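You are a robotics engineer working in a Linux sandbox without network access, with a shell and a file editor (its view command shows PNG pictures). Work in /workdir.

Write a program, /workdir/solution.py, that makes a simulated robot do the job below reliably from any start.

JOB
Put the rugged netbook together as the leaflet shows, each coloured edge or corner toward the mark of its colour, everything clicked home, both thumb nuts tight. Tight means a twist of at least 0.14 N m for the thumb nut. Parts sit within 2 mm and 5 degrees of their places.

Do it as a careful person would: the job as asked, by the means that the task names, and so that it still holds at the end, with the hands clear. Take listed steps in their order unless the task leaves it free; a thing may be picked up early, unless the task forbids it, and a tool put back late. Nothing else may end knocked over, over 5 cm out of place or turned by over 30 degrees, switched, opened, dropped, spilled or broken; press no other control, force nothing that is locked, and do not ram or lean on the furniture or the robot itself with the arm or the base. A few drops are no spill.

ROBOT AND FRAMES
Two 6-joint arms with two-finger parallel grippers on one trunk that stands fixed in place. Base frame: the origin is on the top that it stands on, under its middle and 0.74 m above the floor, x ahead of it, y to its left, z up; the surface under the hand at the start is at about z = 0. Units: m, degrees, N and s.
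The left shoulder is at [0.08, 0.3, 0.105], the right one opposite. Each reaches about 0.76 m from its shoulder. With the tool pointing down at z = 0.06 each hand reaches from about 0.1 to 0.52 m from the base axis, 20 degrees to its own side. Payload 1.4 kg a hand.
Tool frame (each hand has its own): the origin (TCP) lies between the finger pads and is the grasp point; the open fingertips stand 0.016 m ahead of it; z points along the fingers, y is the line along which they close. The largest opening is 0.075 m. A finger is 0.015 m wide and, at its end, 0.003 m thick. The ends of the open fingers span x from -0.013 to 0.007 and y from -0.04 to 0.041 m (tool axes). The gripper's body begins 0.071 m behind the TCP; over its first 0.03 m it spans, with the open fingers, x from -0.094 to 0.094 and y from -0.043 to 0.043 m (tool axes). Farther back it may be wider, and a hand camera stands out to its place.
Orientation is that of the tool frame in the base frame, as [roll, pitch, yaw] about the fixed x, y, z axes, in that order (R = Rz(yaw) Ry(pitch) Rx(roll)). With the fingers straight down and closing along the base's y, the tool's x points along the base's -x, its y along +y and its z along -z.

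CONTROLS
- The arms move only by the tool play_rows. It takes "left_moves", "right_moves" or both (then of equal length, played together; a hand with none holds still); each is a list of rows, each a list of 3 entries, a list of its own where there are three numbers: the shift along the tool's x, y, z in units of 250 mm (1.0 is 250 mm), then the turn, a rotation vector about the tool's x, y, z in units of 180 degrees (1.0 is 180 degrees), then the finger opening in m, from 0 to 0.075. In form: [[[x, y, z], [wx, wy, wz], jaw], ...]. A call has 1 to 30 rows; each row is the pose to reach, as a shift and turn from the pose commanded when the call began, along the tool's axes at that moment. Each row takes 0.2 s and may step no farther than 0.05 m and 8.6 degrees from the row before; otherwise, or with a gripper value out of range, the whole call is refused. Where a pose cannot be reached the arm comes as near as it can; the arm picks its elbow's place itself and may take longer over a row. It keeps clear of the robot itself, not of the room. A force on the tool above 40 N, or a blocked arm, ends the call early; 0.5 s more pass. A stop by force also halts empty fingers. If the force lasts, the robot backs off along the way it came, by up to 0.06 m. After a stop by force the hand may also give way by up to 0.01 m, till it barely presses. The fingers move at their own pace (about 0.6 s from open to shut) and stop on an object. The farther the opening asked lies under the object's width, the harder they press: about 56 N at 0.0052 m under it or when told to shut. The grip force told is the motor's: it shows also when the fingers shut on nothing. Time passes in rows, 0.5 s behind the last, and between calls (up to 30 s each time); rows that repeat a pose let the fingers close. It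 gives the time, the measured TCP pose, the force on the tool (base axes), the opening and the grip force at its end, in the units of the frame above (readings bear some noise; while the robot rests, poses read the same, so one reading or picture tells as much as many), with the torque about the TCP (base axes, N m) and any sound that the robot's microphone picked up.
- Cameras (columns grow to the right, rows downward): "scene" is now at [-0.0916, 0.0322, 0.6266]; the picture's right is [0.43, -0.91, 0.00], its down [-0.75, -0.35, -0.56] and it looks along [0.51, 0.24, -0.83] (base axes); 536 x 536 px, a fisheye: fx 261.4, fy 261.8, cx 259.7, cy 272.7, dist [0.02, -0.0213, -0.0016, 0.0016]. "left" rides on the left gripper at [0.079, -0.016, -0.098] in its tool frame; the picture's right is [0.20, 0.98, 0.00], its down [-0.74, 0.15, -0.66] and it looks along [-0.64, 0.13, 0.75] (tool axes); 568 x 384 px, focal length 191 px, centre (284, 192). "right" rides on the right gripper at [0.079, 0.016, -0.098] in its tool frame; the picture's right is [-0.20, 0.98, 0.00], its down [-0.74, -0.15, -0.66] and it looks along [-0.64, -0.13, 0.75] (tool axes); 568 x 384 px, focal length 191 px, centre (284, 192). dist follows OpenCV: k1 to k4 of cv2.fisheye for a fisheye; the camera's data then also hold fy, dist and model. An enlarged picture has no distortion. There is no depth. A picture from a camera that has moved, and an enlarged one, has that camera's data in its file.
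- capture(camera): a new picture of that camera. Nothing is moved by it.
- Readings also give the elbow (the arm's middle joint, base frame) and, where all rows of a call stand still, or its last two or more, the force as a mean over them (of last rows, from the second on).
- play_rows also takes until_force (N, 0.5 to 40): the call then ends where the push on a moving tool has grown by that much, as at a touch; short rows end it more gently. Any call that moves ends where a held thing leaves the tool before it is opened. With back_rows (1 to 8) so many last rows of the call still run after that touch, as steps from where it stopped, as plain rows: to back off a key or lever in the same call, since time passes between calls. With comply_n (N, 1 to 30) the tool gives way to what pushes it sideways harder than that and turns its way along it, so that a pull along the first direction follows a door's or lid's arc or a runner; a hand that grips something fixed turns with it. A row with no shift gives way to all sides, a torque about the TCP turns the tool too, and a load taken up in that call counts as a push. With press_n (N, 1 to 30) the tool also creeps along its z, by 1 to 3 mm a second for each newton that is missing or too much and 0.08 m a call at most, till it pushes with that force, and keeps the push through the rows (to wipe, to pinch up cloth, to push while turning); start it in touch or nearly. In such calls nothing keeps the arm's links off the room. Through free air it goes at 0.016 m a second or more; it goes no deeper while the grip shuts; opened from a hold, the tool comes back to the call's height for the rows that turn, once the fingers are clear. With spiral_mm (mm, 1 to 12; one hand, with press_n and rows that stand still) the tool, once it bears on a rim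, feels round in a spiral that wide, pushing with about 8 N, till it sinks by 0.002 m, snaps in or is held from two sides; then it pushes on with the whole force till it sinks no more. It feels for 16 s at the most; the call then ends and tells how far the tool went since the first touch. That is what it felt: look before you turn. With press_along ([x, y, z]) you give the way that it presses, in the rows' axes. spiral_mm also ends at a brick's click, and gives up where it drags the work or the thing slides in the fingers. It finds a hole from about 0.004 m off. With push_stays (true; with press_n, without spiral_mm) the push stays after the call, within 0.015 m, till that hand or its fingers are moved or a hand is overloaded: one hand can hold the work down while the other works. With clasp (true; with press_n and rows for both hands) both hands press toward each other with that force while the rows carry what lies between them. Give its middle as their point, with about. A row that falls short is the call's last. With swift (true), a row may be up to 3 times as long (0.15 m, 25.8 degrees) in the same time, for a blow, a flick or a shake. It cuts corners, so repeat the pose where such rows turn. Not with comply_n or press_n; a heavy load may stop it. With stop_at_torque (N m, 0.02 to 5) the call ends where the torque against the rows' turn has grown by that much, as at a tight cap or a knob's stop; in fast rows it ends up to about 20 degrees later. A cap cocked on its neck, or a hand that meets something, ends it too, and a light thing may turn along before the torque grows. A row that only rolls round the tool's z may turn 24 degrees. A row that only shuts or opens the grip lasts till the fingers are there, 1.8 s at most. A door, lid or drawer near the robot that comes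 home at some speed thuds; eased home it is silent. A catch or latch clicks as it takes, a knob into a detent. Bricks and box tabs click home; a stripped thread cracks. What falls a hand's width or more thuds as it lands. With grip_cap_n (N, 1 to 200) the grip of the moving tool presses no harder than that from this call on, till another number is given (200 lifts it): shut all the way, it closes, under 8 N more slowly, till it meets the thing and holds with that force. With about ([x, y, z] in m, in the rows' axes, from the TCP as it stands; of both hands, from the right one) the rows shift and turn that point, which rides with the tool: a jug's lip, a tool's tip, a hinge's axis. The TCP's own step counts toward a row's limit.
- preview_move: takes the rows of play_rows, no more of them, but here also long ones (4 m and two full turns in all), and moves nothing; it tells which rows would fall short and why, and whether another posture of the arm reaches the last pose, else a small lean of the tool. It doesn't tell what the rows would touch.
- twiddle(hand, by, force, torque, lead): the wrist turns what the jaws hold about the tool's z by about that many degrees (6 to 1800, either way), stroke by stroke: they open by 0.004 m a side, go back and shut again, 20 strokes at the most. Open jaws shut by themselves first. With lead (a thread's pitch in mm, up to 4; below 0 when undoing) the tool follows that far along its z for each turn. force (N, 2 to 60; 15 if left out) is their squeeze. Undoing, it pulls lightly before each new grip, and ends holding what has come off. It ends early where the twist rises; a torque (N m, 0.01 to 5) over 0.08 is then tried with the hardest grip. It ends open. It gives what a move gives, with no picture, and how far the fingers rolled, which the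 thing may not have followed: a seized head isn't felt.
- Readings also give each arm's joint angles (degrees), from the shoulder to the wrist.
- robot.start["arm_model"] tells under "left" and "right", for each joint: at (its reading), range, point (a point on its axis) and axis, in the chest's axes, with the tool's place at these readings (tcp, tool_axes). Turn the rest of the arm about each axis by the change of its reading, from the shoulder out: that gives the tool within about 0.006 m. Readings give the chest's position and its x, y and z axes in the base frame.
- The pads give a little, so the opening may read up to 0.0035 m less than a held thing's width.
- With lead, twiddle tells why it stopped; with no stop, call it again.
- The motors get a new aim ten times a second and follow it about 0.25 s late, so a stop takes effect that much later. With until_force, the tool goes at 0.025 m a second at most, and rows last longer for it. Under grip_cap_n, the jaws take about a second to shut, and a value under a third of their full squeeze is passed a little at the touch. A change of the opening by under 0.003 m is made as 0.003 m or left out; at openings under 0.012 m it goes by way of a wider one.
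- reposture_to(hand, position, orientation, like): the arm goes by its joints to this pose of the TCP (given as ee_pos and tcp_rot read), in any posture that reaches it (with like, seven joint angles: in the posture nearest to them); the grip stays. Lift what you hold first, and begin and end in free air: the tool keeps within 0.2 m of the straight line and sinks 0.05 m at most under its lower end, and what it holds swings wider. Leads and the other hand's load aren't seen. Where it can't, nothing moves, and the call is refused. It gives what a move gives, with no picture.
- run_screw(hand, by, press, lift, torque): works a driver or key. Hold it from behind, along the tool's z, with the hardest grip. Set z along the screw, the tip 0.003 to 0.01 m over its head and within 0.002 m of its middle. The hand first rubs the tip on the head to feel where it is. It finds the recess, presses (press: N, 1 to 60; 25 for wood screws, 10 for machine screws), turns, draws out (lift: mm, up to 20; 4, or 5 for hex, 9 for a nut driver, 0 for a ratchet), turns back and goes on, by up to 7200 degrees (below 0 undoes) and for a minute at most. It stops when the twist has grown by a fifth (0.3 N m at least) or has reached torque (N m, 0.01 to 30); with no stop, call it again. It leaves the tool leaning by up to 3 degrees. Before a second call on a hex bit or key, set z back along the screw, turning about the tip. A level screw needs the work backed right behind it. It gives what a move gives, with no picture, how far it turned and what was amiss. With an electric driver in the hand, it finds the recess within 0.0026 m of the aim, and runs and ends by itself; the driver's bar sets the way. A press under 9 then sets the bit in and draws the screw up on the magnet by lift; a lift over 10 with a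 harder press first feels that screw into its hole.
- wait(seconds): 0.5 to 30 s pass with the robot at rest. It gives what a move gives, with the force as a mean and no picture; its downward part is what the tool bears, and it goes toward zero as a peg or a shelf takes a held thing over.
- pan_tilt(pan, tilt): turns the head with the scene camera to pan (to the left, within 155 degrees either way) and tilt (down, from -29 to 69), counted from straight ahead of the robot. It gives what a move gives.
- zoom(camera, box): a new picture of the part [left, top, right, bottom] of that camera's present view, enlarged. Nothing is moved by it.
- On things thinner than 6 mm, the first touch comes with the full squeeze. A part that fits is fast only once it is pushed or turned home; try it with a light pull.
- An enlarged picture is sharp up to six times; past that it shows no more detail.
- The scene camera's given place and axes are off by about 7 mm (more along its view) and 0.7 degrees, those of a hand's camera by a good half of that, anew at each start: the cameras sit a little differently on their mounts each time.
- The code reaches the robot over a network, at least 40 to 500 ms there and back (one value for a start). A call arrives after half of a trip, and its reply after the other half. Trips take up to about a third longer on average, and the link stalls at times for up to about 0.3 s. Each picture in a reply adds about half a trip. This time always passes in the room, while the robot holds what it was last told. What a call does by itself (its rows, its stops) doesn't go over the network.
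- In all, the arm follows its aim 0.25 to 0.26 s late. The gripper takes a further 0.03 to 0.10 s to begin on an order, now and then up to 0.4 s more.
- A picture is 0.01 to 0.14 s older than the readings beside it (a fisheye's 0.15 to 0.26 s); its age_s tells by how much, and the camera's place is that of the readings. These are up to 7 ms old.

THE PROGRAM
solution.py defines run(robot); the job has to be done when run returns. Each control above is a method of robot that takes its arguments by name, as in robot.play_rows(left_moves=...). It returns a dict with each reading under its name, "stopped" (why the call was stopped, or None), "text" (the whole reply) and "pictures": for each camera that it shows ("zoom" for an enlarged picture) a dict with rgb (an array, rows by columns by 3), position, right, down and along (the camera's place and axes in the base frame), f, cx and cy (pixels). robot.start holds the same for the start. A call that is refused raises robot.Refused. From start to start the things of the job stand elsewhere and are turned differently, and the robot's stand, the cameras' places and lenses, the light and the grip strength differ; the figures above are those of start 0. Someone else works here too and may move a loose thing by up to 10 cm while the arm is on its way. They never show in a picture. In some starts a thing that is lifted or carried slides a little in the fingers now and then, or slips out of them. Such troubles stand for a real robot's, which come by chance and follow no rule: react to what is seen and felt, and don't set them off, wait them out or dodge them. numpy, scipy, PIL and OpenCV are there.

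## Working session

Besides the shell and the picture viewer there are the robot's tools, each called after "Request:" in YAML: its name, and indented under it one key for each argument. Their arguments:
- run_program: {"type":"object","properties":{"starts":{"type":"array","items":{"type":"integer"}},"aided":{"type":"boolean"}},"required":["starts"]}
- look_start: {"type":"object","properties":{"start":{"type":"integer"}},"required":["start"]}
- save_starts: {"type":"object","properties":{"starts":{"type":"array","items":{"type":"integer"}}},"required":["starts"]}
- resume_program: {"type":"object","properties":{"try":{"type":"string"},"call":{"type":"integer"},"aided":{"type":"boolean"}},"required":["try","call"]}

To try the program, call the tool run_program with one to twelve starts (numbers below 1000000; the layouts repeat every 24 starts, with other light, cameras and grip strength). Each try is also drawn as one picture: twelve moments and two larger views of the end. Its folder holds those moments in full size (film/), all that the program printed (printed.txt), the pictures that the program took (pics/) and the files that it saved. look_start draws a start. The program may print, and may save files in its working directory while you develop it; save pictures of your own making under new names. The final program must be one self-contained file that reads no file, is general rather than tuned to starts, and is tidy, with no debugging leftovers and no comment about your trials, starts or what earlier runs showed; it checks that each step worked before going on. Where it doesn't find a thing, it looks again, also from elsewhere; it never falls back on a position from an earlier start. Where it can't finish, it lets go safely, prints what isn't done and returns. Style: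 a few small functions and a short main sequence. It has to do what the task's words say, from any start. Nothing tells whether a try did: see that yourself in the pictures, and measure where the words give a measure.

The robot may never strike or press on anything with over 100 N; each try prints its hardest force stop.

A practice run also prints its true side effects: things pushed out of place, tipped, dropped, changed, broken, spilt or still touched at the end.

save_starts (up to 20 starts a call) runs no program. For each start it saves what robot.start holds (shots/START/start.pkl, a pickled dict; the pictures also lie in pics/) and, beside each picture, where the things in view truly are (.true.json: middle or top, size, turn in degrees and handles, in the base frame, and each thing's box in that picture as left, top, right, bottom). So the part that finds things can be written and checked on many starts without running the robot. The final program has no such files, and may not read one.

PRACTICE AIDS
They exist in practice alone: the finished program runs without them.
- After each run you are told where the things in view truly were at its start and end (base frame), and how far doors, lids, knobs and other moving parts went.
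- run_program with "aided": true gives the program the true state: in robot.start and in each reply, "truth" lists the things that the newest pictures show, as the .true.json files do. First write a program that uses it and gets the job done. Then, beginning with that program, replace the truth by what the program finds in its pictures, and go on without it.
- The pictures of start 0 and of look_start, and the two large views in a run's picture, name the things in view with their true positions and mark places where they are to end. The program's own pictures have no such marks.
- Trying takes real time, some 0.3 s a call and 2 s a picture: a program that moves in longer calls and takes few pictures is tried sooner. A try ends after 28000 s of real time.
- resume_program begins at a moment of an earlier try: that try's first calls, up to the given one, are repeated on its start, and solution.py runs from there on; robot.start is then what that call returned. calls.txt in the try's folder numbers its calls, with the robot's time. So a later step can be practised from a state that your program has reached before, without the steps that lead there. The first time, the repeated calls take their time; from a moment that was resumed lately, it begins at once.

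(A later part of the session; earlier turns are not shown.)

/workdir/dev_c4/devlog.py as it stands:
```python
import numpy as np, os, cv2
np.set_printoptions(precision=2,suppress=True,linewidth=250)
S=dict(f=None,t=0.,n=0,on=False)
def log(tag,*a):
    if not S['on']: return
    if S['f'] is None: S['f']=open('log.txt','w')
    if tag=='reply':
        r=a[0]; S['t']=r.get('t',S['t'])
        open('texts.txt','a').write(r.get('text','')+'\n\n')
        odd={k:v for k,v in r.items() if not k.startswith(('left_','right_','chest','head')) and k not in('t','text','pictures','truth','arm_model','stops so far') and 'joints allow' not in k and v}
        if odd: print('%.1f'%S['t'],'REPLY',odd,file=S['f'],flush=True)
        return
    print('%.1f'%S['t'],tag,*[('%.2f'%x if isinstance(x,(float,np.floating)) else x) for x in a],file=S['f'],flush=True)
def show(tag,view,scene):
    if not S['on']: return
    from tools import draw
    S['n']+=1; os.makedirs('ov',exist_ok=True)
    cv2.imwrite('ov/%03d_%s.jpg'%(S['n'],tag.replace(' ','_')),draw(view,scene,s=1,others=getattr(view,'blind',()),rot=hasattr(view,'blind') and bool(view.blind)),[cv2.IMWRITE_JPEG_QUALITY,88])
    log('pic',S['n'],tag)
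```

```bash
cd /workdir; cat dev/vis.py
```

```text
from collections import namedtuple
from functools import lru_cache
from itertools import accumulate, product

import cv2
import numpy as np
from scipy.spatial.transform import Rotation

MM = 0.001
UP = np.array([0.0, 0.0, 1.0])


# ---------------------------------------------------------------- poses (4 x 4 matrices)

def turn(vector):
    return cv2.Rodrigues(np.asarray(vector, float))[0]


def turn_of(matrix):
    return Rotation.from_matrix(matrix[:3, :3]).as_rotvec()


def pose(place=(0, 0, 0), rotation=np.eye(3)):
    result = np.eye(4)
    result[:3, :3], result[:3, 3] = rotation, place
    return result


def flat(x=0.0, y=0.0, z=0.0, yaw=0.0):
    return pose((x, y, z), turn(UP * np.radians(yaw)))


def inv(p):
    return pose(-p[:3, :3].T @ p[:3, 3], p[:3, :3].T)


def apply(p, points):
    return np.asarray(points) @ p[:3, :3].T + p[:3, 3]


def nudge(p, step):
    """The pose moved by a shift and a turn along its own axes."""
    return p @ pose(step[:3], turn(step[3:]))


def between(a, b):
    """The step that nudges pose a to pose b."""
    d = inv(a) @ b
    return np.r_[d[:3, 3], turn_of(d)]


def yaw_of(p):
    return np.degrees(np.arctan2(p[1, 0], p[0, 0]))


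def unit(v):
    return v / (np.linalg.norm(v, axis=-1, keepdims=True) + 1e-12)


def spread(mm, degrees):
    """Standard deviations of a pose along and about its own axes."""
    return np.r_[np.broadcast_to(mm, 3) * MM, np.radians(np.broadcast_to(degrees, 3))]


# ---------------------------------------------------------------- shapes made of convex blocks (given in mm)

def block(lower, upper, low, high, colour, traced=True):
    """A convex block between two level polygons. The edges of traced blocks are looked for in pictures."""
    rings = [np.c_[np.array(ring, float), np.full(len(ring), z)] * MM for ring, z in ((lower, low), (upper, high))]
    return *rings, np.array(colour, float), traced


def prism(corners, low, high, colour, traced=True):
    return block(corners, corners, low, high, colour, traced)


def oblong(x0, x1, y0, y1):
    return np.array([[x0, y0], [x1, y0], [x1, y1], [x0, y1]])


def slab(x0, x1, y0, y1, low, high, colour, traced=True):
    return prism(oblong(x0, x1, y0, y1), low, high, colour, traced)


def box(x, y, width, depth, low, high, colour, traced=True):
    return slab(x - width / 2, x + width / 2, y - depth / 2, y + depth / 2, low, high, colour, traced)


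def disc(x, y, width, low, high, colour, traced=True, depth=None):
    angles = np.arange(20) * np.pi / 10
    radii = np.array([width, depth or width]) / 2 * 1.008
    return prism(np.c_[np.cos(angles), np.sin(angles)] * radii + [x, y], low, high, colour, traced)


class Shape:
    """Convex blocks, kept as bounding planes and as points along their edges."""

    def __init__(self, blocks, spacing=1.5 * MM):
        self.blocks = blocks
        planes, colours, edges, self.first = [], [], [], []
        for lower, upper, colour, traced in blocks:
            low, high = lower[0, 2], upper[0, 2]
            along_lower, along_upper = np.roll(lower, -1, 0) - lower, np.roll(upper, -1, 0) - upper
            out = unit(np.cross(along_lower, upper - lower))
            self.first.append(len(planes))
            planes += [[0, 0, 1, high], [0, 0, -1, -low], *np.c_[out, (out * lower).sum(1)]]
            colours += [colour] + [0.6 * colour] * (len(lower) + 1)
            for i in range(len(lower) if traced else 0):
                lines = [(upper[i], along_upper[i], UP, out[i], 0)]
                if high - low > 0.6 * MM:
                    lines += [(lower[i], along_lower[i], -UP, out[i], 0),
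                              (lower[i], upper[i] - lower[i], out[i - 1], out[i], len(lower) > 8)]
                for origin, run, one, other, smooth in lines:
                    count = max(1, int(np.linalg.norm(run) / spacing))
                    points = origin + np.arange(1, count + 1)[:, None] / (count + 1) * run
                    edges.append(np.c_[points, np.tile([*unit(run), *one, *other, smooth], (count, 1))])
        self.planes, self.colours = np.array(planes, np.float32), np.array(colours)
        self.owner = np.searchsorted(self.first, np.arange(len(planes)), 'right') - 1
        self.edges = np.concatenate([np.zeros((0, 13)), *edges])
        self.corners = np.concatenate([ring for b in blocks for ring in b[:2]])

    def cast(self, eye, rays):
        """How far each ray runs to the shape, and the colour that it meets."""
        facing = rays.astype(np.float32) @ self.planes[:, :3].T
        facing[facing == 0] = 1e-9
        reach = (self.planes[:, 3] - self.planes[:, :3] @ eye.astype(np.float32)) / facing
        entries = np.where(facing < 0, reach, -np.inf)
        enter = np.maximum.reduceat(entries, self.first, axis=1)
        leave = np.minimum.reduceat(np.where(facing > 0, reach, np.inf), self.first, axis=1)
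        enter[(enter > leave) | (enter < 0)] = np.inf
        nearest = enter.argmin(1)
        face = np.where(self.owner == nearest[:, None], entries, -np.inf).argmax(1)
        return enter.min(1), self.colours[face]

    def gaps(self, points):
        """About how far each point lies from the shape; below zero inside it."""
        beyond = points.astype(np.float32) @ self.planes[:, :3].T - self.planes[:, 3]
        return np.maximum.reduceat(beyond, self.first, axis=1).min(1)


# ---------------------------------------------------------------- fitting a shape to pictures

class View:
    """One picture without distortion. Points are given in the camera's frame."""

    def __init__(self, picture):
        self.f, self.centre = picture['f'], np.array([picture['cx'], picture['cy']]) - 0.5
        self.rgb = cv2.GaussianBlur(picture['rgb'].astype(np.float32), (0, 0), 0.6)
        self.size = np.array(self.rgb.shape[1::-1])
        axes = np.array([picture['right'], picture['down'], picture['along']]).T
        self.told = pose(picture['position'], Rotation.from_matrix(axes).as_matrix())

    def pixels(self, points):
        return self.f * points[..., :2] / np.maximum(points[..., 2:], 1e-3) + self.centre

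    def rays(self, pixels):
        return np.c_[(pixels - self.centre) / self.f, np.ones(len(pixels))]

    def holds(self, pixels, margin=2):
        return ((pixels > margin) & (pixels < self.size - 1 - margin)).all(-1)

    def colours(self, pixels):
        grid = pixels.reshape(len(pixels), -1, 2).astype(np.float32)
        found = cv2.remap(self.rgb, grid, None, cv2.INTER_LINEAR, borderMode=cv2.BORDER_REPLICATE)
        return found.reshape(*pixels.shape[:-1], 3)


def trace(scene, rays, backdrop):
    """Depth and colour along camera rays; scene lists (shape, pose in the camera's frame)."""
    depth, colour = np.full(len(rays), np.inf), np.tile(np.array(backdrop, float), (len(rays), 1))
    for shape, place in scene:
        reach, met = shape.cast(inv(place)[:3, 3], rays @ place[:3, :3])
        nearer = reach < depth
        depth[nearer], colour[nearer] = reach[nearer], met[nearer]
    return depth, colour


def expected_edges(view, shape, place, others, most=700):
    """The edge points that the view should show: their indices, normals and changes of colour."""
    edges = shape.edges
    sight = inv(place)[:3, 3] - edges[:, :3]
    one, other = (sight * edges[:, 6:9]).sum(1) > 0, (sight * edges[:, 9:12]).sum(1) > 0
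    points = apply(place, edges[:, :3])
    pixels = view.pixels(points)
    index = np.flatnonzero(np.where(edges[:, 12] > 0, one != other, one | other) & view.holds(pixels, 4))
    index = np.random.default_rng(0).permutation(index)[:3 * most]
    points, pixels = points[index], pixels[index]
    ahead = view.pixels(points + 1e-4 * edges[index, 3:6] @ place[:3, :3].T)
    normals = unit(ahead - pixels)[:, ::-1] * [1, -1]
    rays = view.rays(np.r_[pixels, pixels + 1.2 * normals, pixels - 1.2 * normals])
    depth, colour = trace([(shape, place), *others], rays, (np.nan,) * 3)
    depth, colour = depth.reshape(3, -1), colour.reshape(3, -1, 3)
    change = colour[1] - colour[2]
    known = ~np.isnan(change[:, 0])
    shown = (depth[0] > points[:, 2] - 0.4 * MM) & (depth[1:].min(0) > points[:, 2] - 6 * MM)
    keep = np.flatnonzero(shown & (~known | (np.linalg.norm(change, axis=1) > 14)))[:most]
    return index[keep], normals[keep], change[keep]


def edge_strength(view, pixels, normals, change, reach):
    """How well the picture shows each expected edge, at half-pixel steps along its normal."""
    steps = np.arange(-2 * reach - 2, 2 * reach + 3) / 2
    line = pixels[:, None] + steps[:, None] * normals[:, None]
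    side = (normals[:, ::-1] * [1.2, -1.2])[:, None]
    profile = view.colours(line - side) + view.colours(line) + view.colours(line + side)
    slope = (profile[:, 4:] - profile[:, :-4]) / 3
    size = np.linalg.norm(slope, axis=2)
    agree = np.maximum((slope * unit(np.nan_to_num(change))[:, None]).sum(2), 0)
    return steps[2:-2], np.where(np.isnan(change[:, :1]), size, agree ** 2 / (size + 1e-6))


def edge_candidates(view, pixels, normals, change, reach, count=3):
    """Offsets along the normals of the clearest edges, and a weight for each."""
    steps, strength = edge_strength(view, pixels, normals, change, reach)
    before, here, after = strength[:, :-2], strength[:, 1:-1], strength[:, 2:]
    peaks = np.where((here >= before) & (here > after) & (here > 4), here, 0)
    offsets = steps[1:-1] + 0.25 * (before - after) / np.minimum(before - 2 * here + after, -1e-6)
    best = np.argsort(-peaks, 1)[:, :count]
    peaks, offsets = np.take_along_axis(peaks, best, 1), np.take_along_axis(offsets, best, 1)
    weights = peaks / (peaks + 15) * peaks / (peaks[:, :1] + 1e-6)
    return np.where(peaks > 0, offsets, 0), weights


def edge_slopes(view, place, points, normals):
    """How each edge point moves along its normal, in pixels, when the pose is nudged."""
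    seen = apply(place, points)
    slope = np.c_[normals, -(normals * seen[:, :2]).sum(1) / seen[:, 2]] * view.f / seen[:, 2:]
    slope = slope @ place[:3, :3]
    return np.c_[slope, np.cross(points, slope)]


def fit(view, shape, guess, doubt, others, reaches, start=None):
    """Fits the shape's pose in the camera's frame to its edges in the view.

    doubt gives the standard deviations of the guess, reaches how far to look in each round (mm).
    Returns the pose, the share of the expected edges that were found and the pose's covariance.
    """
    place, prior = guess if start is None else start, np.diag(doubt ** -2.0)
    share, information = 0.0, prior
    for reach in reaches:
        index, normals, change = expected_edges(view, shape, place, others)
        if len(index) < 12:
            return place, 0.0, np.diag(doubt ** 2)
        points = shape.edges[index, :3]
        seen, slopes = apply(place, points), edge_slopes(view, place, points, normals)
        span = max(2, int(round(reach * MM * view.f / np.median(seen[:, 2]))))
        offsets, weights = edge_candidates(view, view.pixels(seen), normals, change, span)
        step, back = np.zeros(6), between(place, guess)
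        for scale in np.maximum(np.geomspace(0.6, 0.15, 8) * span, 0.8):
            misses = offsets - (slopes @ step)[:, None]
            belief = weights / (1 + (misses / scale) ** 2) ** 2
            pick = belief.argmax(1)[:, None]
            weight = np.take_along_axis(belief, pick, 1)[:, 0] / (4 * scale ** 2)
            information = prior + (slopes.T * weight) @ slopes
            target = np.take_along_axis(offsets, pick, 1)[:, 0]
            step = np.linalg.solve(information, prior @ back + slopes.T @ (weight * target))
        place = nudge(place, step)
        share = np.mean(((np.abs(misses) < 1.3) & (weights > 0.1)).any(1))
    return place, share, np.linalg.inv(information)


def best_fit(view, shape, guess, doubt, others, reaches, tries, enough=0.85):
    """Fits from the guess and then, till enough edges are found, from other poses within the doubt."""
    steps, fits = np.random.default_rng(0).uniform(-1.5, 1.5, (tries, 6)) * doubt, []
    for step in [np.zeros(6), *steps]:
        found = fit(view, shape, guess, doubt, others, reaches, nudge(guess, step))
        fits.append((found[1] - 0.02 * np.linalg.norm(between(guess, found[0]) / doubt), found))
        if found[1] > enough:
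            break
    return max(fits, key=lambda pair: pair[0])[1]


# ---------------------------------------------------------------- searching for a shape on the bench

BLUE, PINK = (68, 95, 122), (160, 115, 121)


def tones(rgb):
    """Two measures of hue and one of brightness, all zero for the blue bench mat."""
    red, green, blue = np.moveaxis(np.log((np.asarray(rgb, np.float32) + 8) / (np.array(BLUE, np.float32) + 8)), -1, 0)
    return np.stack([red - green, blue - green, 0.1 * (red + 2 * green + blue)], -1)


def near_hue(found, colour, width):
    return np.linalg.norm((found - tones(colour))[..., :2], axis=-1) < width


def balanced(rgb, valid):
    """The tones without the camera's colour cast, going by the blue mat or else by the pink one."""
    found = tones(rgb)
    blue, pink = valid & near_hue(found, BLUE, 0.16), valid & near_hue(found, PINK, 0.13)
    if blue.sum() > 0.3 * pink.sum():
        return found - np.median(found[blue], 0)
    return found - np.median(found[pink], 0) + tones(PINK) if pink.any() else found


def plane_grid(place, half, step, height):
    """A grid of points at the given height over a pose; rows run along its y, columns along its x."""
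    count = np.ceil(np.broadcast_to(half, 2) / step).astype(int)
    x, y = np.meshgrid(np.arange(-count[0], count[0] + 1) * step, np.arange(-count[1], count[1] + 1) * step)
    return apply(place, np.stack([x, y, np.full(x.shape, height)], -1))


def rectify(view, grid, others):
    """How the view differs at the grid's points from the mat there, and which of the points it shows."""
    pixels, sparse = view.pixels(grid), grid[::3, ::3]
    clear = np.isinf(trace(others, sparse.reshape(-1, 3), BLUE)[0]).reshape(sparse.shape[:2]).astype(np.uint8)
    valid = view.holds(pixels) & (grid[..., 2] > 0.01) & (cv2.resize(clear, grid.shape[1::-1]) > 0)
    found = balanced(view.colours(pixels), valid)
    found *= 1 - np.exp(-(np.linalg.norm((found - tones(PINK))[..., :2], axis=-1, keepdims=True) / 0.14) ** 4)
    return found * valid[..., None], valid


def likeness(found, valid, shape, place, grid, margin):
    """For each shift over the rectified picture: how much it looks like the shape does from the camera."""
    depth, colour = trace([(shape, place)], grid.reshape(-1, 3), BLUE)
    body = np.isfinite(depth).reshape(grid.shape[:2]).astype(np.uint8)
    mask = cv2.dilate(body, cv2.getStructuringElement(cv2.MORPH_ELLIPSE, (2 * margin + 1,) * 2)).astype(np.float32)
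    wanted = cv2.GaussianBlur(tones(colour).reshape(grid.shape), (0, 0), 0.7) * mask[..., None]
    power = (wanted ** 2).sum(2)
    seen = cv2.matchTemplate(valid.astype(np.float32), power, cv2.TM_CCORR)
    energy = cv2.matchTemplate((found ** 2).sum(2), mask, cv2.TM_CCORR)
    agreement = cv2.matchTemplate(found, wanted, cv2.TM_CCORR)
    return 2 * agreement / (energy + seen + 0.4 * (power.sum() - seen) + 1e-6)


def search(view, shape, guess, radius, yaws, others=()):
    """The likeliest of the shape's poses that lie level with the guess and within radius of it: (likeness, pose)."""
    extent = np.linalg.norm(shape.corners[:, :2], axis=1).max()
    step, top = max(extent / 36, 0.5 * MM, radius / 100, guess[2, 3] / view.f), shape.corners[:, 2].max()
    margin, shifts = int(round(3 * MM / step)) + 1, int(radius / step)
    grid = plane_grid(guess, extent + top + margin * step, step, top)
    found, valid = rectify(view, plane_grid(guess, (len(grid) // 2 + shifts - 0.1) * step, step, top), others)
    scores = np.array([likeness(found, valid, shape, guess @ flat(yaw=yaw), grid, margin) for yaw in yaws])
    k, row, column = np.unravel_index(scores.argmax(), scores.shape)
    return scores.max(), guess @ flat((column - shifts) * step, (row - shifts) * step, 0, yaws[k])
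```

```bash
cd /workdir; cat dev/shapes.py
```

```text
from vis import *


# ---------------------------------------------------------------- the netbook and its parts
# The netbook's frame lies on the middle of the mainboard, with y toward the battery bay. Each part's frame lies
# under its middle (the heat sink's under its plate), turned as the part sits in the netbook.

BOARD, GREEN, DARK, BLACK, GREY = (25, 85, 45), (40, 90, 55), (40, 40, 42), (15, 15, 15), (76, 77, 81)
WHITE, CREAM, STEEL, COPPER, TAN = (190, 190, 188), (160, 157, 145), (130, 130, 130), (150, 85, 40), (160, 135, 85)
YELLOW, ORANGE, RED, NAVY, PURPLE = (175, 145, 35), (195, 95, 25), (160, 30, 35), (35, 62, 115), (62, 40, 95)
RIM, FLOOR = 14.8, -20.6
BOARD_HEIGHT = 23.5 * MM
STUDS = [(36, 68.5), (36, -68.5)]
PEGS = [(-137, -66.5), (-137, 117.4), (137, -66.5), (137, 117.4)]


def holes(places, width, top, colour=BLACK):
    return [disc(x, y, width, top, top + 0.05, colour) for x, y in places]


def brackets(x, y, width, depth, leg):
    """The four corner brackets round a seat."""
    corners = [(x + i * (width / 2 + 3), y + j * (depth / 2 + 3), i, j) for i, j in product((1, -1), repeat=2)]
    return [slab(*sorted([u, u - i * a]), *sorted([v, v - j * b]), 0, 4.7, DARK, False)
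            for u, v, i, j in corners for a, b in ((leg + 2.5, 2.5), (2.5, leg + 2.5))]


def pins(x, y, dx, dy, top):
    return [box(x + k * dx, y + k * dy, 2.6, 2.6, 0, top, STEEL, False) for k in (1, -1)]


NETBOOK = Shape([
    slab(-127, 127, -80, 80, FLOOR, 0, BOARD, False), slab(-103.5, 103.5, 83.25, 132.65, FLOOR, -3, GREY),
    slab(-149.4, -122.2, -82.4, 132.65, FLOOR, RIM, GREY), slab(122.2, 149.4, -82.4, 132.65, FLOOR, RIM, GREY),
    slab(-122.2, 122.2, -82.4, -77.65, FLOOR, RIM, GREY), slab(-122.2, 122.2, 77.6, 83.25, FLOOR, RIM, GREY),
    slab(-122.2, -103.5, 83.25, 132.65, FLOOR, RIM, GREY), slab(103.5, 122.2, 83.25, 132.65, FLOOR, RIM, GREY),
    slab(126, 146.15, -4.6, 55.65, RIM, RIM + 0.15, WHITE), slab(46.85, 79.05, 78.55, 83.75, RIM, RIM + 0.3, ORANGE),
    box(-16.05, 45.5, 32.9, 32.9, 0, 2, TAN), prism([[-45.15, 63.3], [-33.75, 74.65], [-45.15, 74.65]], 0, 0.2, WHITE),
    box(80, 50.55, 34.15, 5, 0, 0.55, ORANGE), box(105.55, 65.5, 6, 10, 0, 0.55, RED), disc(33, 38.5, 16, 0, 2.45, DARK),
    box(-4.05, 11.7, 56, 4, 0, 2, YELLOW), box(-4.05, -1.45, 60, 22.2, 0, 1.95, DARK),
    box(-4.05, -32.35, 56, 4, 0, 2, YELLOW), box(-4.05, -45.5, 60, 22.2, 0, 1.95, DARK),
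    box(-80.1, -13.95, 20, 4, 0, 2, YELLOW), box(-80.1, -26.5, 23.9, 21.1, 0, 1.95, DARK),
    *[box(x, y, side, side, 0, 0.9, DARK)
      for x, y, side in [(-95, 65.5, 9.9), (60, 61.5, 8.9), (-50.1, -22.5, 7.9), (42, -14.5, 11.9)]],
    *[disc(x, y, 12, 0, 15, GREY) for x, y in STUDS], *[disc(x, y, 5, 15, 25, (160,) * 3) for x, y in STUDS],
    *[disc(x, y, 6.85, RIM, 18.4, (55,) * 3) for x, y in PEGS],
    *brackets(-16.05, 45.5, 35, 35, 4.1), *brackets(-4.05, -1.5, 67.6, 30, 5), *brackets(-4.05, -45.5, 67.6, 30, 5),
    *brackets(-80.1, -26.5, 30, 26.8, 4), *brackets(80, 9.5, 54, 78.5, 9.8), *brackets(92, 65.5, 14, 16, 2.5),
    *[box(33 + i * 8.7, 38.5 + j * 8.7, 5, 5, 0, 6.2, DARK, False) for i, j in product((1, -1), repeat=2)],
    *pins(-77.9, 19.5, 21, 21, 7), *pins(-16.05, 45.5, 24, 14, 14.4), *pins(-78, -55.5, 24, 0, 8),
    *pins(78, -55.5, 24, 0, 8)], 2 * MM)

HULL = Shape([slab(-151, 151, -84, 134, FLOOR, RIM + 1, GREY, False)])

SHAPES = {
    'fan': Shape([box(0, 0, 50, 50, 0, 10.7, DARK), disc(0, 0, 18.2, 10.7, 11, STEEL),
                  *holes([(21, 21), (-21, -21)], 4.2, 10.7)], MM),
    'processor': Shape([box(0, 0, 35, 35, 0, 1.8, GREEN), box(0, 0, 24, 24, 1.8, 3, STEEL),
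                        prism([[-17.1, 7.3], [-7.3, 17.1], [-17.1, 17.1]], 1.8, 1.95, WHITE)], MM),
    'heat sink': Shape([box(0, 0, 60.4, 40.2, 0, 3, COPPER), *holes([(24, 14), (-24, -14)], 3.8, 3),
                        slab(-5, 15, -3.8, 3.8, 3, 6, COPPER, False), slab(-102.7, -24, 8.3, 15.85, 3, 6, COPPER),
                        slab(-102.7, -95.2, -3.5, 8.3, 3, 6, COPPER), slab(-102.8, -89.9, -50, -3.5, -2.3, 8, COPPER)]),
    'clip': Shape([box(0, 0, 65.8, 10.8, 0, 2.5, BLUE, False), box(0, 0, 65.8, 10.8, 2.5, 2.6, STEEL),
                   *holes([(27.8, 0), (-27.8, 0)], 3.9, 2.6, BLUE)], MM),
    'coin cell': Shape([disc(0, 0, 20, 0, 3.1, BLUE, False), disc(0, 0, 20, 3.1, 3.2, STEEL)], MM),
    'wireless card': Shape([box(0, 0, 30, 26.9, 0, 1.3, PURPLE), slab(-13.1, 13.1, 9.1, 13.4, 1.3, 1.45, YELLOW),
                            box(0, -2, 24, 18, 1.3, 3.2, STEEL), box(0, -2, 20.1, 13.1, 3.2, 3.3, WHITE)], MM),
    'memory': Shape([box(0, 0, 67.8, 29.9, 0, 1.4, NAVY), slab(-31.3, 31.3, 11.05, 14.85, 1.4, 1.55, YELLOW),
                     *[box(x, -1.7, 11.1, 14.1, 1.4, 2.8, DARK) for x in (-22.2, -8.05, 8.05, 22.2)],
                     box(-15.1, -1.7, 24.3, 10.3, 2.8, 2.9, WHITE)], MM),
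    'speaker': Shape([box(0, 0, 56, 15.8, 0, 12, DARK), disc(0, 0, 29, 12, 12.2, STEEL, depth=11.2),
                      *holes([(24, 0), (-24, 0)], 4.1, 12)], MM),
    'inlet': Shape([box(0, 0, 13.8, 16, 0, 12, CREAM), slab(2.75, 6.85, -7.3, 7.3, 12, 12.1, RED)], 0.7 * MM),
    'disk': Shape([box(0, 0, 54, 78.3, 0, 8.4, BLUE, False), box(0, 0, 54, 78.3, 8.4, 8.5, STEEL),
                   slab(-22.1, 22.1, -28.4, 11.8, 8.5, 8.6, WHITE), slab(-20, 20, 36.15, 39, 8.5, 8.8, ORANGE)]),
    'cover': Shape([box(0, 0, 250, 164.2, 0, 2, GREY), box(0, 0, 129, 13, 2, 12, GREY, False),
                    slab(-78.4, -22, -58.2, -31.9, 2, 2.1, WHITE), *holes(STUDS, 6.5, 2, BLUE),
                    *[box(-80.2, 29 + 5 * k, 40, 2.2, 2, 2.1, DARK, abs(k) == 3) for k in range(-3, 4)]], 2 * MM),
    'nut': Shape([disc(0, 0, 19.9, 0, 9, BLUE, False), disc(0, 0, 19.9, 9, 9.1, STEEL),
                  *holes([(0, 0)], 5.65, 9.1, (40, 55, 70))], MM),
    'battery': Shape([box(0, 0, 206, 47.4, 0, 20, DARK), slab(-81, -20.7, -12.8, -4.9, 20, 20.1, WHITE),
                      slab(47.5, 80.9, -24, -21.2, 1, 20.3, ORANGE)], 2 * MM),
    'foot': Shape([disc(0, 0, 18, 0, 11.5, ORANGE), disc(0, 0, 15, 11.5, 13, ORANGE, False)], MM),
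}

# What else stands about: the leaflet from the middle of its lower edge, the pink mat from its middle, and the robot's
# own mast and arm bases.
LEAFLET = Shape([block(oblong(-5, 200, -213, 213), oblong(128, 150, -213, 213), 0, 270, WHITE, False)])
PINK_MAT = Shape([box(0, 0, 212, 238, 0, 2, PINK, False)])
STANDS = Shape([disc(-8, 0, 112, 0, 12, DARK, False), block(oblong(-60, 34, -42, 42), oblong(-160, -50, -42, 42), 0, 400, DARK, False),
                *[disc(60, y, 100, 0, 170, DARK, False) for y in (300, -300)],
                *[box(60, y, 84, 220, 0, 2, DARK, False) for y in (300, -300)]])


@lru_cache(200)
def fingers(width):
    """Both fingers in the hand's frame at this opening (m)."""
    levels = [(0, 6, -0.15, 2.93), (26.3, 29.3, 0.75, 7.54), (66, 64.2, 3.34, 24.3)]
    blocks = []
    for side in (1, -1):
        rings = [oblong(-6, back, *sorted(side * (width / MM / 2 + np.array(faces)))) for _, back, *faces in levels]
        blocks += [block(rings[k], rings[k + 1], levels[k][0], levels[k + 1][0], (60, 60, 60)) for k in (0, 1)]
    return Shape(blocks, MM)
```

```bash
cd /workdir; cat dev/arm.py
```

```text
from shapes import *
from devlog import log, show, U


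# ---------------------------------------------------------------- the arms
# An arm's six angles: heading, upper arm, forearm and wrist pitch, wrist lean, roll. The hand's frame lies between
# the ends of the fingertips, with z up along the fingers, y along their closing line and the camera toward -x.

AXES = np.array([[0, 0, 1], [0, 1, 0], [0, 1, 0], [0, 1, 0], [1, 0, 0], [0, 0, 1]], float)
HAND_IN_TOOL = pose((1 * MM, 0, 16 * MM), np.diag([-1.0, 1, -1]))
STIFFNESS = np.array([80, 80, 80, 10, 10, 10])
PLAY = np.radians([0.32, 1.05, 0.9, 0.72, 0.86, 0.72])
WIDE, CRUISE, WRIST_TORQUE, MOST_GIVE = 0.075, 0.065, 3.2, 0.15
PARKED = np.radians([0, -40, 85, -135, 0, 0])
FOLD = np.radians(130)

# Balls round the gripper, the camera, its stalk and its line of sight: x, y, z in the hand's frame and radius.
GRIPPER = MM * np.array([[44, 0, 115, 62], [20, 30, 85, 30], [20, -30, 85, 30], [45, 0, 170, 45], [-79, 0, 114, 36],
                         [-45, 0, 160, 25], [-26, 0, 38, 3], [-52, 0, 76, 3]])


class Mishap(Exception):
    """A step didn't work."""


def ball_gap(balls, obstacles):
    """The least gap between the balls and the obstacles, which are (shape, pose) pairs."""
    return min((shape.gaps(apply(inv(place), balls[:, :3])) - balls[:, 3]).min() for shape, place in obstacles)


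class Chain:
    """The geometry of one arm."""

    def __init__(self, start, side):
        model, used = start['arm_model'][side], [0, 1, 3, 4, 5, 6]
        points, axes = np.array(model['point'])[used] + start['chest position'], np.array(model['axis'])[used]
        hand = pose(np.add(model['tcp'], start['chest position']), np.array(model['tool_axes']).T) @ HAND_IN_TOOL
        wrist = points[5] + axes[5] * (axes[5] @ (points[4] - points[5]))
        lengths = np.linalg.norm(np.diff([*points[1:4], wrist], axis=0), axis=1)
        self.links = np.array([[*points[0, :2], points[1, 2]], [np.linalg.norm((points[1] - points[0])[:2]), 0, 0],
                               UP * lengths[0], UP * lengths[1], -UP * lengths[2], 0 * UP, -apply(inv(hand), wrist)])
        self.rest = self.angles(hand)
        signs = np.sign((self.jacobian(self.rest)[3:].T * axes).sum(1))
        ranges = np.array(model['range'])[used] - np.array(model['at'])[used, None]
        self.limits = np.sort(self.rest[:, None] + signs[:, None] * np.radians(ranges)).T

    def frames(self, angles):
        steps = [pose(link, turn(axis * angle)) for link, axis, angle in zip(self.links, AXES, angles)]
        return np.array(list(accumulate([*steps, pose(self.links[6])], np.matmul)))

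    def hand(self, angles):
        return self.frames(angles)[-1]

    def jacobian(self, angles):
        frames = self.frames(angles)
        axes = (frames[:6, :3, :3] @ AXES[:, :, None])[:, :, 0]
        return np.c_[np.cross(axes, frames[6, :3, 3] - frames[:6, :3, 3]), axes].T

    def angles(self, hand):
        """The angles for one hand pose or an array of them; NaN where the arm is too short."""
        x, y, z = np.moveaxis(hand[..., :3, 3] - hand[..., :3, :3] @ self.links[6] - self.links[0], -1, 0)
        heading = np.arctan2(y, x)
        cos, sin = np.cos(heading)[..., None], np.sin(heading)[..., None]
        ahead, aside = cos * hand[..., 0, :3] + sin * hand[..., 1, :3], cos * hand[..., 1, :3] - sin * hand[..., 0, :3]
        pitch = np.arctan2(ahead[..., 2], hand[..., 2, 2])
        upper, fore, drop = self.links[2:5, 2]
        out, high = np.hypot(x, y) - self.links[1, 0] - drop * np.sin(pitch), z - drop * np.cos(pitch)
        bend = (out ** 2 + high ** 2 - upper ** 2 - fore ** 2) / (2 * upper * fore)
        elbow = np.arccos(np.where(np.abs(bend) < 1, bend, np.nan))
        shoulder = np.arctan2(out, high) - np.arctan2(fore * np.sin(elbow), upper + fore * np.cos(elbow))
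        return np.stack([heading, shoulder, elbow, pitch - shoulder - elbow, -np.arcsin(np.clip(aside[..., 2], -1, 1)),
                         np.arctan2(aside[..., 0], aside[..., 1])], -1)

    def room(self, angles):
        """How many degrees the angles keep from their limits and from folding the hand onto the upper arm."""
        spare = np.minimum(np.minimum(angles - self.limits[0], self.limits[1] - angles).min(-1), FOLD - angles[..., 2])
        return np.degrees(np.nan_to_num(spare, nan=-1))


class Arm:
    """One arm with its camera. Poses are the hand's true ones; angles are those that the motors read."""

    def __init__(self, robot, side, furniture):
        self.robot, self.side, self.chain, self.furniture = robot, side, Chain(robot.start, side), furniture
        self.offsets, self.gains, self.drift = np.zeros(6), np.ones(6), np.eye(4)
        self.play, self.sag = PLAY.copy(), np.zeros(6)
        self.jaw, self.held, self.grasp, self.clicked = WIDE, None, None, False
        self.base = flat(*self.chain.links[0, :2])
        self.inward = -np.sign(self.base[1, 3])
        self.ready = self.solve(self.base @ flat(0, 0, 0.1, 10 * self.inward) @ flat(0.28))
        self.read(robot.start)
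        self.command = self.angles
        self.mount = self.told_mount = inv(self.hand()) @ View(robot.start['pictures'][side]).told

    def listen(self, reply):
        heard = str(reply.get('heard'))
        self.clicked = 'snap' in heard or self.clicked and 'pop' not in heard

    def read(self, reply):
        self.reply, self.width = reply, reply[self.side + '_width']
        log('reply', reply)
        self.listen(reply)
        rotation = Rotation.from_euler('xyz', reply[self.side + '_tcp_rot'], degrees=True).as_matrix()
        self.angles = self.chain.angles(pose(reply[self.side + '_ee_pos'], rotation) @ HAND_IN_TOOL)

    def bent(self, angles):
        return self.chain.rest + self.offsets + self.gains * (angles - self.chain.rest)

    def hand(self, angles=None):
        return self.drift @ self.chain.hand(self.bent(self.angles if angles is None else angles))

    def solve(self, hand):
        return self.chain.rest + (self.chain.angles(inv(self.drift) @ hand) - self.chain.rest - self.offsets) / self.gains

    def balls(self, angles, loaded=True):
        """Balls that enclose the forearm, the wrist and the gripper, and points on the fingers' ends and the load."""
        *_, elbow, wrist, lean, _, hand = self.drift @ self.chain.frames(self.bent(angles))
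        links = np.r_[np.linspace(elbow[:3, 3], wrist[:3, 3], 5), [lean[:3, 3]]]
        points = [[0, self.jaw / 2, 0], [0, -self.jaw / 2, 0]]
        if self.held and loaded:
            points = np.r_[points, apply(inv(self.grasp), self.held.shape.edges[::10, :3])]
        return np.r_[np.c_[links, np.full(6, 0.05)], np.c_[apply(hand, GRIPPER[:, :3]), GRIPPER[:, 3]],
                     np.c_[apply(hand, points), np.zeros(len(points))]]

    def send(self, commands, rests=2, **options):
        """Plays the commanded angles as rows."""
        steps = [self.command]
        for command in commands:
            command = np.clip(command, *(self.chain.limits + [[0.01], [-0.01]]))
            gap = between(self.chain.hand(steps[-1]), self.chain.hand(command))
            count = int(max(np.linalg.norm(gap[:3]) / 0.042, np.linalg.norm(gap[3:]) / 0.13)) + 1
            steps += list(np.linspace(steps[-1], command, count + 1)[1:])
        steps = steps[1:] + steps[-1:] * rests
        for first in range(0, len(steps), 30):
            origin = self.chain.hand(self.command) @ inv(HAND_IN_TOOL)
            moves = [between(origin, self.chain.hand(step) @ inv(HAND_IN_TOOL)) for step in steps[first:first + 30]]
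            rows = [[(move[:3] / 0.25).tolist(), (move[3:] / np.pi).tolist(), float(self.jaw)] for move in moves]
            self.read(self.robot.play_rows(**{self.side + '_moves': rows}, **options))
            self.command = steps[first:first + 30][-1]
            trouble = self.reply['stopped'] or next((key for key in self.reply if 'out of reach' in key), None)
            if trouble:
                self.restart(self.reach(flat(z=0.01) @ self.hand()))
                raise Mishap(f'the {self.side} arm was stopped: {trouble}')

    def restart(self, angles):
        """Goes to these angles by an absolute command, since a stop of either arm leaves the last one unknown."""
        tool = self.chain.hand(angles) @ inv(HAND_IN_TOOL)
        turned = Rotation.from_matrix(tool[:3, :3]).as_euler('xyz', degrees=True)
        self.read(self.robot.reposture_to(hand=self.side, position=tool[:3, 3].tolist(), orientation=turned.tolist()))
        self.command = angles

    def friction(self, angles):
        """How far each joint trails its command; at the shoulder that grows with the arm's outreach."""
        return self.play * [1, np.clip(-self.chain.jacobian(angles)[2, 1] / 0.33, 0.5, 1.5), 1, 1, 1, 1]

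    def bear(self, angles):
        """Allows for the weight of the held part at this posture."""
        self.sag = self.chain.jacobian(angles)[2] * (self.held.weight if self.held else 0) / STIFFNESS

    def follow(self, path, rests=3, ease=False):
        """Leads the joints through these angles, each commanded ahead by its friction; returns the ways they last went.

        With ease, the last row takes that lead off again.
        """
        at, commands, way = self.angles, [], np.zeros(6)
        for angles in path:
            moving, lead = np.abs(angles - at) > np.radians(0.1), self.friction(angles)
            turned = np.where(moving, np.sign(angles - at), way)
            if (turned != way).any() and len(path) > 1:
                commands.append(at + self.sag + turned * lead * 0.8)
            at, way = np.where(moving, angles, at), turned
            commands.append(at + self.sag + way * lead)
        before = self.angles
        self.send(commands + commands[-1:] * (rests - ease) + [at + self.sag] * ease, 0)
        log('move', self.side, int(ease), *[np.degrees(v).round(2).tolist() for v in (at, at - before, at - self.angles, way / 57.3, self.play, self.sag)])
        return way

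    def adjust(self, path):
        """Makes a short move in free air, and learns from how far the joints miss its end."""
        moved = np.abs(path[-1] - self.angles) > 0.004
        way = self.follow(path, ease=True)
        miss = np.clip(path[-1] - self.angles, -0.02, 0.02) * moved
        small = np.clip(miss, -0.005, 0.005)
        self.play = np.clip(self.play + 0.15 * way * small, 0.6 * PLAY, 1.5 * PLAY)
        self.sag = np.clip(self.sag + 0.6 * miss - 0.45 * small, -0.025, 0.025)

    def reach(self, hand):
        """The angles for this pose or, where a joint can't follow, for its place with the least lean in or out."""
        across = np.cross(unit((hand[:3, 3] - self.base[:3, 3]) * [1, 1, 0]), UP)
        leans = sorted(range(-20, 70), key=abs)
        angles = self.solve(np.array([pose(hand[:3, 3], turn(across * np.radians(lean)) @ hand[:3, :3]) for lean in leans]))
        room = self.chain.room(angles * [1, 1, 1, 1, 1, 0])
        return angles[np.argmax(room > min(2, room.max() - 0.1))]

    def polar(self, angles):
        """The hand's bearing from the arm's base, its distance and height, its turn from that bearing and its lean."""
        hand = inv(self.base) @ self.hand(angles)
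        x, y, z = hand[:3, 3]
        yaw, pitch, roll = Rotation.from_matrix(hand[:3, :3]).as_euler('ZYX')
        twist = angles[5] + (yaw - np.arctan2(y, x) - angles[5] + np.pi) % (2 * np.pi) - np.pi
        return np.array([np.arctan2(y, x), np.hypot(x, y), z, twist, pitch, roll])

    def passing(self, polar):
        """The angles for a pose on the way, raised so far that the hand and its load clear all that lies about."""
        bearing, distance, height, twist, pitch, roll = polar
        hand = self.base @ flat(yaw=np.degrees(bearing)) @ pose(
            (distance, 0, height), Rotation.from_euler('ZYX', [twist, pitch, roll]).as_matrix())
        for _ in range(2):
            balls = self.balls(self.reach(hand))
            hand[2, 3] += max(CRUISE - (balls[:, 2] - 0.7 * balls[:, 3]).min(), 0)
        return self.reach(hand)

    def route(self, first, last):
        """A way between two postures that rises, swings over and comes down; and its gap to the furniture."""
        ends, best = [self.polar(first), self.polar(last)], (-np.inf, None)
        for farthest, extra in ((0.42, 0), (0.33, 0), (0.36, 0.05), (0.27, 0.03)):
            stops = ends[:]
            if best[1] or np.abs((ends[1] - ends[0]) * [1, 3, 0, 0.5, 0.5, 0.5]).max() > 0.2:
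                inner = np.sort(self.inward * np.array([0.05, 1.15]))
                stops[1:1] = [np.r_[np.clip(bearing, *inner), np.clip(distance, 0.27, farthest), CRUISE + extra, rest]
                              for bearing, distance, _, *rest in ends]
            way = [self.passing(polar) for a, b in zip(stops, stops[1:]) for polar in np.linspace(
                a, b, int(np.abs((b - a) * [1.4, 4, 0, 1, 1, 1]).max() / 0.12) + 2)[1:]]
            way = [self.passing(ends[0]), *way]
            gap = ball_gap(np.concatenate([self.balls(angles) for angles in way]), self.furniture)
            if gap > best[0] + 2 * MM:
                best = gap, [*self.straight(first, way[0]), *way[1:], *self.straight(way[-1], last)]
            if gap > 0.01:
                break
        return best

    def straight(self, first, last, step=0.018):
        """Angles along the straight line between two postures."""
        here, way = self.hand(first), between(self.hand(first), self.hand(last))
        count = int(np.linalg.norm(way[:3]) / step) + 1
        return [self.reach(nudge(here, way * k / count)) for k in range(1, count)] + [last]

    def travel(self, angles):
        if self.hand()[2, 3] > 0.25:
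            self.restart(self.ready)
        gap, way = self.route(self.angles, angles)
        log('route', gap * 1e3, len(way))
        self.bear(angles)
        self.follow(way, ease=True)

    def park(self):
        """Folds the arm upward, out of the other arm's way and the scene camera's sight."""
        if self.hand()[2, 3] < 0.25:
            self.travel(self.ready)
            self.follow([PARKED], rests=0)

    def line(self, hand):
        """Angles for a slow move along a straight line to this pose."""
        return self.straight(self.angles, self.reach(hand), 0.006)

    def rise(self, height, rests=1):
        self.bear(self.angles)
        self.follow(self.line(flat(z=height) @ self.hand()), rests)

    def swung(self, angles, height):
        """The angles with the shoulder alone turned so far that the hand is at this height."""
        angles = angles.copy()
        for _ in range(3):
            angles[1] += (height - self.hand(angles)[2, 3]) / self.chain.jacobian(angles)[2, 1]
        return angles

    def lower(self, height):
        """Brings the hand to this height by the shoulder alone, which leaves the other joints held by their friction."""
        count = int(abs(height - self.hand()[2, 3]) / 0.005) + 1
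        self.follow(np.linspace(self.angles, self.swung(self.angles, height), count + 1)[1:])

    def strength(self, angles):
        """How hard the hand can press down in this posture before the wrist or the whole arm gives too far."""
        levers = self.chain.jacobian(angles)[2]
        return min(WRIST_TORQUE / np.linalg.norm(levers[3:5]), MOST_GIVE / (levers ** 2 / STIFFNESS).sum())

    def press(self, *forces):
        """Loads the joints so that the resting hand presses straight down, with each force in turn till a click."""
        last = 0
        for force in np.unique(np.minimum(forces, self.strength(self.angles))):
            resting = self.angles + self.sag + self.friction(self.angles) * [0, 1, 0, 0, 0, 0]
            load = -self.chain.jacobian(self.angles)[2] / STIFFNESS
            self.send([resting + load * step for step in np.linspace(last, force, int((force - last) / 5) + 2)[1:]])
            log('pressed', force, self.reply.get(self.side + '_mean force'), self.clicked, self.hand()[:3, 3] * 1e3)
            last = force
            if self.clicked:
                break
        self.send(np.linspace(self.command, self.angles + self.sag, int(last / 12) + 2)[1:], rests=1)

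    def grip(self, opening, **options):
        """Moves the fingers, with the strain taken off the joints."""
        self.jaw = min(opening, WIDE)
        self.send([self.angles + self.sag], **options)

    def look(self, points=None, margin=0.0):
        """A picture by the hand's camera, enlarged till it just holds the points with a margin round them."""
        lens = self.robot.start['pictures'][self.side]
        centre = half = middle = np.array([lens['cx'], lens['cy']])
        if points is not None:
            seen = apply(inv(self.hand() @ self.mount), points)
            corners = np.concatenate([(seen[:, :2] + k * margin) / np.maximum(seen[:, 2:], 0.02) for k in (1, -1)])
            corners = np.clip(centre + lens['f'] * corners, 0, 2 * centre)
            half = centre * np.clip((np.ptp(corners, axis=0) / (2 * centre)).max(), 0.2, 1)
            middle = np.clip((corners.min(0) + corners.max(0)) / 2, half, 2 * centre - half)
        if half[0] < 0.95 * centre[0]:
            reply = self.robot.zoom(camera=self.side, box=[*(middle - half).tolist(), *(middle + half).tolist()])
        else:
            reply = self.robot.capture(camera=self.side)
        self.listen(reply)
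        log('truth', reply)
        view = View(*reply['pictures'].values())
        self.angles = self.chain.angles(view.told @ inv(self.told_mount))
        view.place, view.blind = self.hand() @ self.mount, [(fingers(self.width), inv(self.mount))]
        return view
```

```bash
cd /workdir; cat dev/plan.py; cat dev/devlog.py
```

```text
from arm import *


# ---------------------------------------------------------------- what goes where, and how it can be held

Kind = namedtuple('Kind', 'turns lever perch weight proud push grips')
Seat = namedtuple('Seat', 'kind place entry')
Hold = namedtuple('Hold', 'strain arm hand grasp width')

# For each kind of part: how many turns leave it looking the same; how far out its guides lie and how high it is laid
# out (mm); its weight (N); how far above its seat it comes to rest (mm); whether it is pushed home while held or when
# free; and its grips as the place of the fingertips, the turn of the closing line from the part's y, and the width.
KINDS = {
    'fan': Kind(2, 30, 0, 0, 0, None, [(0, 0, 2.5, 0, 50), (0, 0, 2.5, 90, 50)]),
    'processor': Kind(1, 18, 12, 0, 0, None, [(0, 0, -1, 0, 35), (0, 0, -1, 90, 35)]),
    'heat sink': Kind(1, 28, 3, 1, 0, None, [(-6, 0, 0, 0, 40.2), (10, 0, 0, 0, 40.2), (0, -8, 0, 90, 60.4)]),
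    'clip': Kind(2, 28, 12, 0, 2, 'held', [(0, 0, -0.5, 90, 65.8), (0, 0, 0, 0, 10.8)]),
    'coin cell': Kind(24, 0, 12, 0, 2, 'free', [(0, 0, 0.6, 0, 20)]),
    'wireless card': Kind(1, 15, 12, 0, 2, 'free', [(0, 0, -1.2, 0, 26.9), (0, 0, -1.2, 90, 30)]),
    'memory': Kind(1, 34, 12, 0, 2, 'free', [(0, 0, -1.2, 0, 29.9), (0, 0, -1.2, 90, 67.8)]),
    'speaker': Kind(2, 24, 0, 0, 0, None, [(0, 0, 3.5, 0, 15.8), (0, 0, 3.5, 90, 56)]),
    'inlet': Kind(1, 8, 0, 0, 0, 'held', [(0, -3, 7.5, 90, 13.8)]),
    'disk': Kind(1, 39, 0, 0.5, 0, None, [(0, 0, 2, 90, 54)]),
    'cover': Kind(1, 70, 0, 1.2, 0, None, [(0, 0, 4, 0, 13)]),
    'nut': Kind(24, 0, 0, 0, 4, None, [(0, 0, 2.5, 0, 19.6)]),
    'battery': Kind(1, 60, 0, 3, 7.5, 'held', [(0, 0, 16, 0, 47.4)]),
    'foot': Kind(24, 0, 0, 0, 0.5, 'free', [(0, 0, 3.5, 0, 18)]),
    'fingertips': Kind(24, 0, 0, 0, 0, 'held', [(0, 0, 0, 0, 0)]),
}

# The leaflet's order: the kind, its place in the netbook (mm and degrees) and the height at which its guides begin.
SEATS = [Seat(kind, flat(x * MM, y * MM, z * MM, yaw), entry * MM) for kind, x, y, z, yaw, entry in [
    ('fan', -77.9, 19.5, 0, 0, 7), ('processor', -16.05, 45.5, 2, 0, 4.7), ('heat sink', -16.05, 45.5, 5, 0, 14.4),
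    ('clip', -16.05, 45.5, 11, 30.26, 14.4), ('coin cell', 33, 38.5, 2.45, 0, 6.2),
    ('wireless card', -80.1, -26.5, 2, 0, 4.7), ('memory', -4.05, -1.5, 2, 0, 4.7), ('memory', -4.05, -45.5, 2, 0, 4.7),
    ('speaker', -78, -55.5, 0, 0, 8), ('speaker', 78, -55.5, 0, 0, 8), ('inlet', 92, 65.5, 0, 0, 4.7),
    ('disk', 80, 9.5, 0, 0, 4.7), ('cover', 0, 0, 15, 0, 25), *[('nut', x, y, 17, 0, 25) for x, y in STUDS],
    ('battery', 0, 108, -3, 0, 14.8), *[('foot', x, y, RIM, 0, 18.4) for x, y in PEGS]]]


@lru_cache(None)
def grasps(kind):
    """Hand poses in the part's frame with width and lean: each grip from both sides, leaning about the closing line."""
    return [(flat(x * MM, y * MM, z * MM, yaw + side) @ pose(rotation=turn([0, np.radians(lean), 0]))
             @ flat(-np.clip(lean / 25, -1, 1) * 5 * MM), width * MM, lean)
            for (x, y, z, yaw, width), side, lean in product(KINDS[kind].grips, (0, 180), range(-45, 46, 5))]


def finger_gap(hand, opening, things):
    """The least gap between the fingers and the things, which are (shape, pose) pairs."""
    own, gaps = fingers(round(min(opening, WIDE), 3)), [0.01]
    points = np.r_[own.edges[own.edges[:, 2] < 0.03][::2, :3], own.corners]
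    for shape, place in things:
        relative = inv(place) @ hand
        if np.linalg.norm(relative[:2, 3]) < 0.08 + np.linalg.norm(shape.corners, axis=1).max():
            gaps += [shape.gaps(apply(relative, points)).min(), own.gaps(apply(inv(relative), shape.corners)).min()]
    return min(gaps)


def widest(hand, width, things):
    """An opening of the fingers that shares the free space between the part and the things round it."""
    gap = finger_gap(hand, width + 3 * MM, things)
    return next((width + spare for spare in np.array([18, 13, 9, 6]) * MM
                 if finger_gap(hand, width + spare, things) > min(spare / 4, gap - 0.1 * MM)), width + 4 * MM)


def holds(arms, kind, place, things, spare, lift=0.0, among=None, near=None):
    """The easiest way for each arm and grasp to hold a part at this place, with the jaws opened by spare.

    With a lift the place is a seat, over which the fingers may stay that much higher.
    """
    found, turns = {}, KINDS[kind].turns
    places = np.array([place @ flat(yaw=360 * k / turns) for k in range(turns)])
    for arm, (number, (grasp, width, lean)) in product(arms, enumerate(grasps(kind))):
        if among is not None and (arm.side, number) not in among:
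            continue
        hands = places @ grasp
        angles = arm.solve(hands)
        room = np.minimum(arm.chain.room(angles), arm.chain.room(arm.solve(flat(z=0.02) @ hands)) + 2)
        strains = 6 / np.maximum(room, 1) + (lean / 15) ** 2 + np.maximum(0.8 - angles[:, 2], 0) * 4
        if near:
            strains += np.abs(angles - arm.angles).max(1) if arm is near else 2
        for k in sorted(np.flatnonzero(room > 3), key=strains.__getitem__):
            balls = arm.balls(angles[k], loaded=False)[:-2]
            space = min(ball_gap(balls, arm.furniture), (balls[:, 2] - balls[:, 3]).min())
            gap = finger_gap(flat(z=lift) @ hands[k], width + spare, things) if space > 0 else 0
            if gap > 0.2 * MM and ball_gap(balls[balls[:, 3] > 0.01], things) > -5 * MM:
                crowding = 12 * MM / (gap + 2 * MM) + 0.01 / (space + 0.004)
                weakness = max(34 - arm.strength(angles[k]), 0) / 3 * (lift > 0 and KINDS[kind].push == 'held')
                found[arm.side, number] = Hold(strains[k] + crowding + weakness, arm, hands[k], grasp, width)
                break
    return found


def reachable(hold):
    """Whether there is a clear way to the hold."""
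    arm = hold.arm
    return arm.route(arm.ready, arm.solve(hold.hand))[0] > -2 * MM


def easiest(starts, ends):
    """The easiest pair of holds that share arm and grasp, with their strain first; or None."""
    pairs = sorted([(starts[key].strain + ends[key].strain, starts[key], ends[key]) for key in starts if key in ends],
                   key=lambda pair: pair[0])
    return next((pair for pair in pairs[:12] if reachable(pair[1])), None)
import numpy as np, os, cv2, time
T0=time.time()
np.set_printoptions(precision=2,suppress=True,linewidth=250)
S=dict(f=None,t=0.,n=0,on=False)
def log(tag,*a):
    if not S['on']: return
    if S['f'] is None: S['f']=open('log.txt','w')
    if tag=='truth':
        S['truth']=a[0].get('truth'); return
    if tag=='TRUE':
        T=S.get('truth')
        if not T: return
        import truth as tr
        from vis import between
        T=T['things'] if isinstance(T,dict) else T
        if not S.get('shown'): S['shown']=1; print('TRUTH',T,file=S['f'],flush=True)
        kind,place=a; c=[t for t in T if tr.NAMES.get(t['name'])==kind]
        if c:
            t=min(c,key=lambda t:np.linalg.norm(np.array(t['centre'])-place[:3,3]))
            print('%.0f'%S['t'],'TRUE',kind,(np.array(t['centre'])*1e3).round(1),t['yaw'],'tilt',t['tilt'],t['foot_top_z'],'mine',(place[:3,3]*1e3).round(1),file=S['f'],flush=True)
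        return
    if tag=='reply':
        r=a[0]; S['t']=r.get('t',S['t'])
        open('texts.txt','a').write(r.get('text','')+'\n\n')
        odd={k:v for k,v in r.items() if not k.startswith(('left_','right_','chest','head')) and k not in('t','text','pictures','truth','arm_model','stops so far') and 'joints allow' not in k and v}
        if odd: print('%.1f'%S['t'],'REPLY',odd,file=S['f'],flush=True)
        return
    print('%.0f/%.0f'%(S['t'],time.time()-T0),tag,*[('%.2f'%x if isinstance(x,(float,np.floating)) else x) for x in a],file=S['f'],flush=True)
def show(tag,view,scene):
    if not S['on']: return
    from tools import draw
    S['n']+=1; os.makedirs('ov',exist_ok=True)
    cv2.imwrite('ov/%03d_%s.jpg'%(S['n'],tag.replace(' ','_')),draw(view,scene,s=1,others=getattr(view,'blind',()),rot=hasattr(view,'blind') and bool(view.blind)),[cv2.IMWRITE_JPEG_QUALITY,88])
    log('pic',S['n'],tag)
U=[1e3,1e3,1e3,57.3,57.3,57.3]
```

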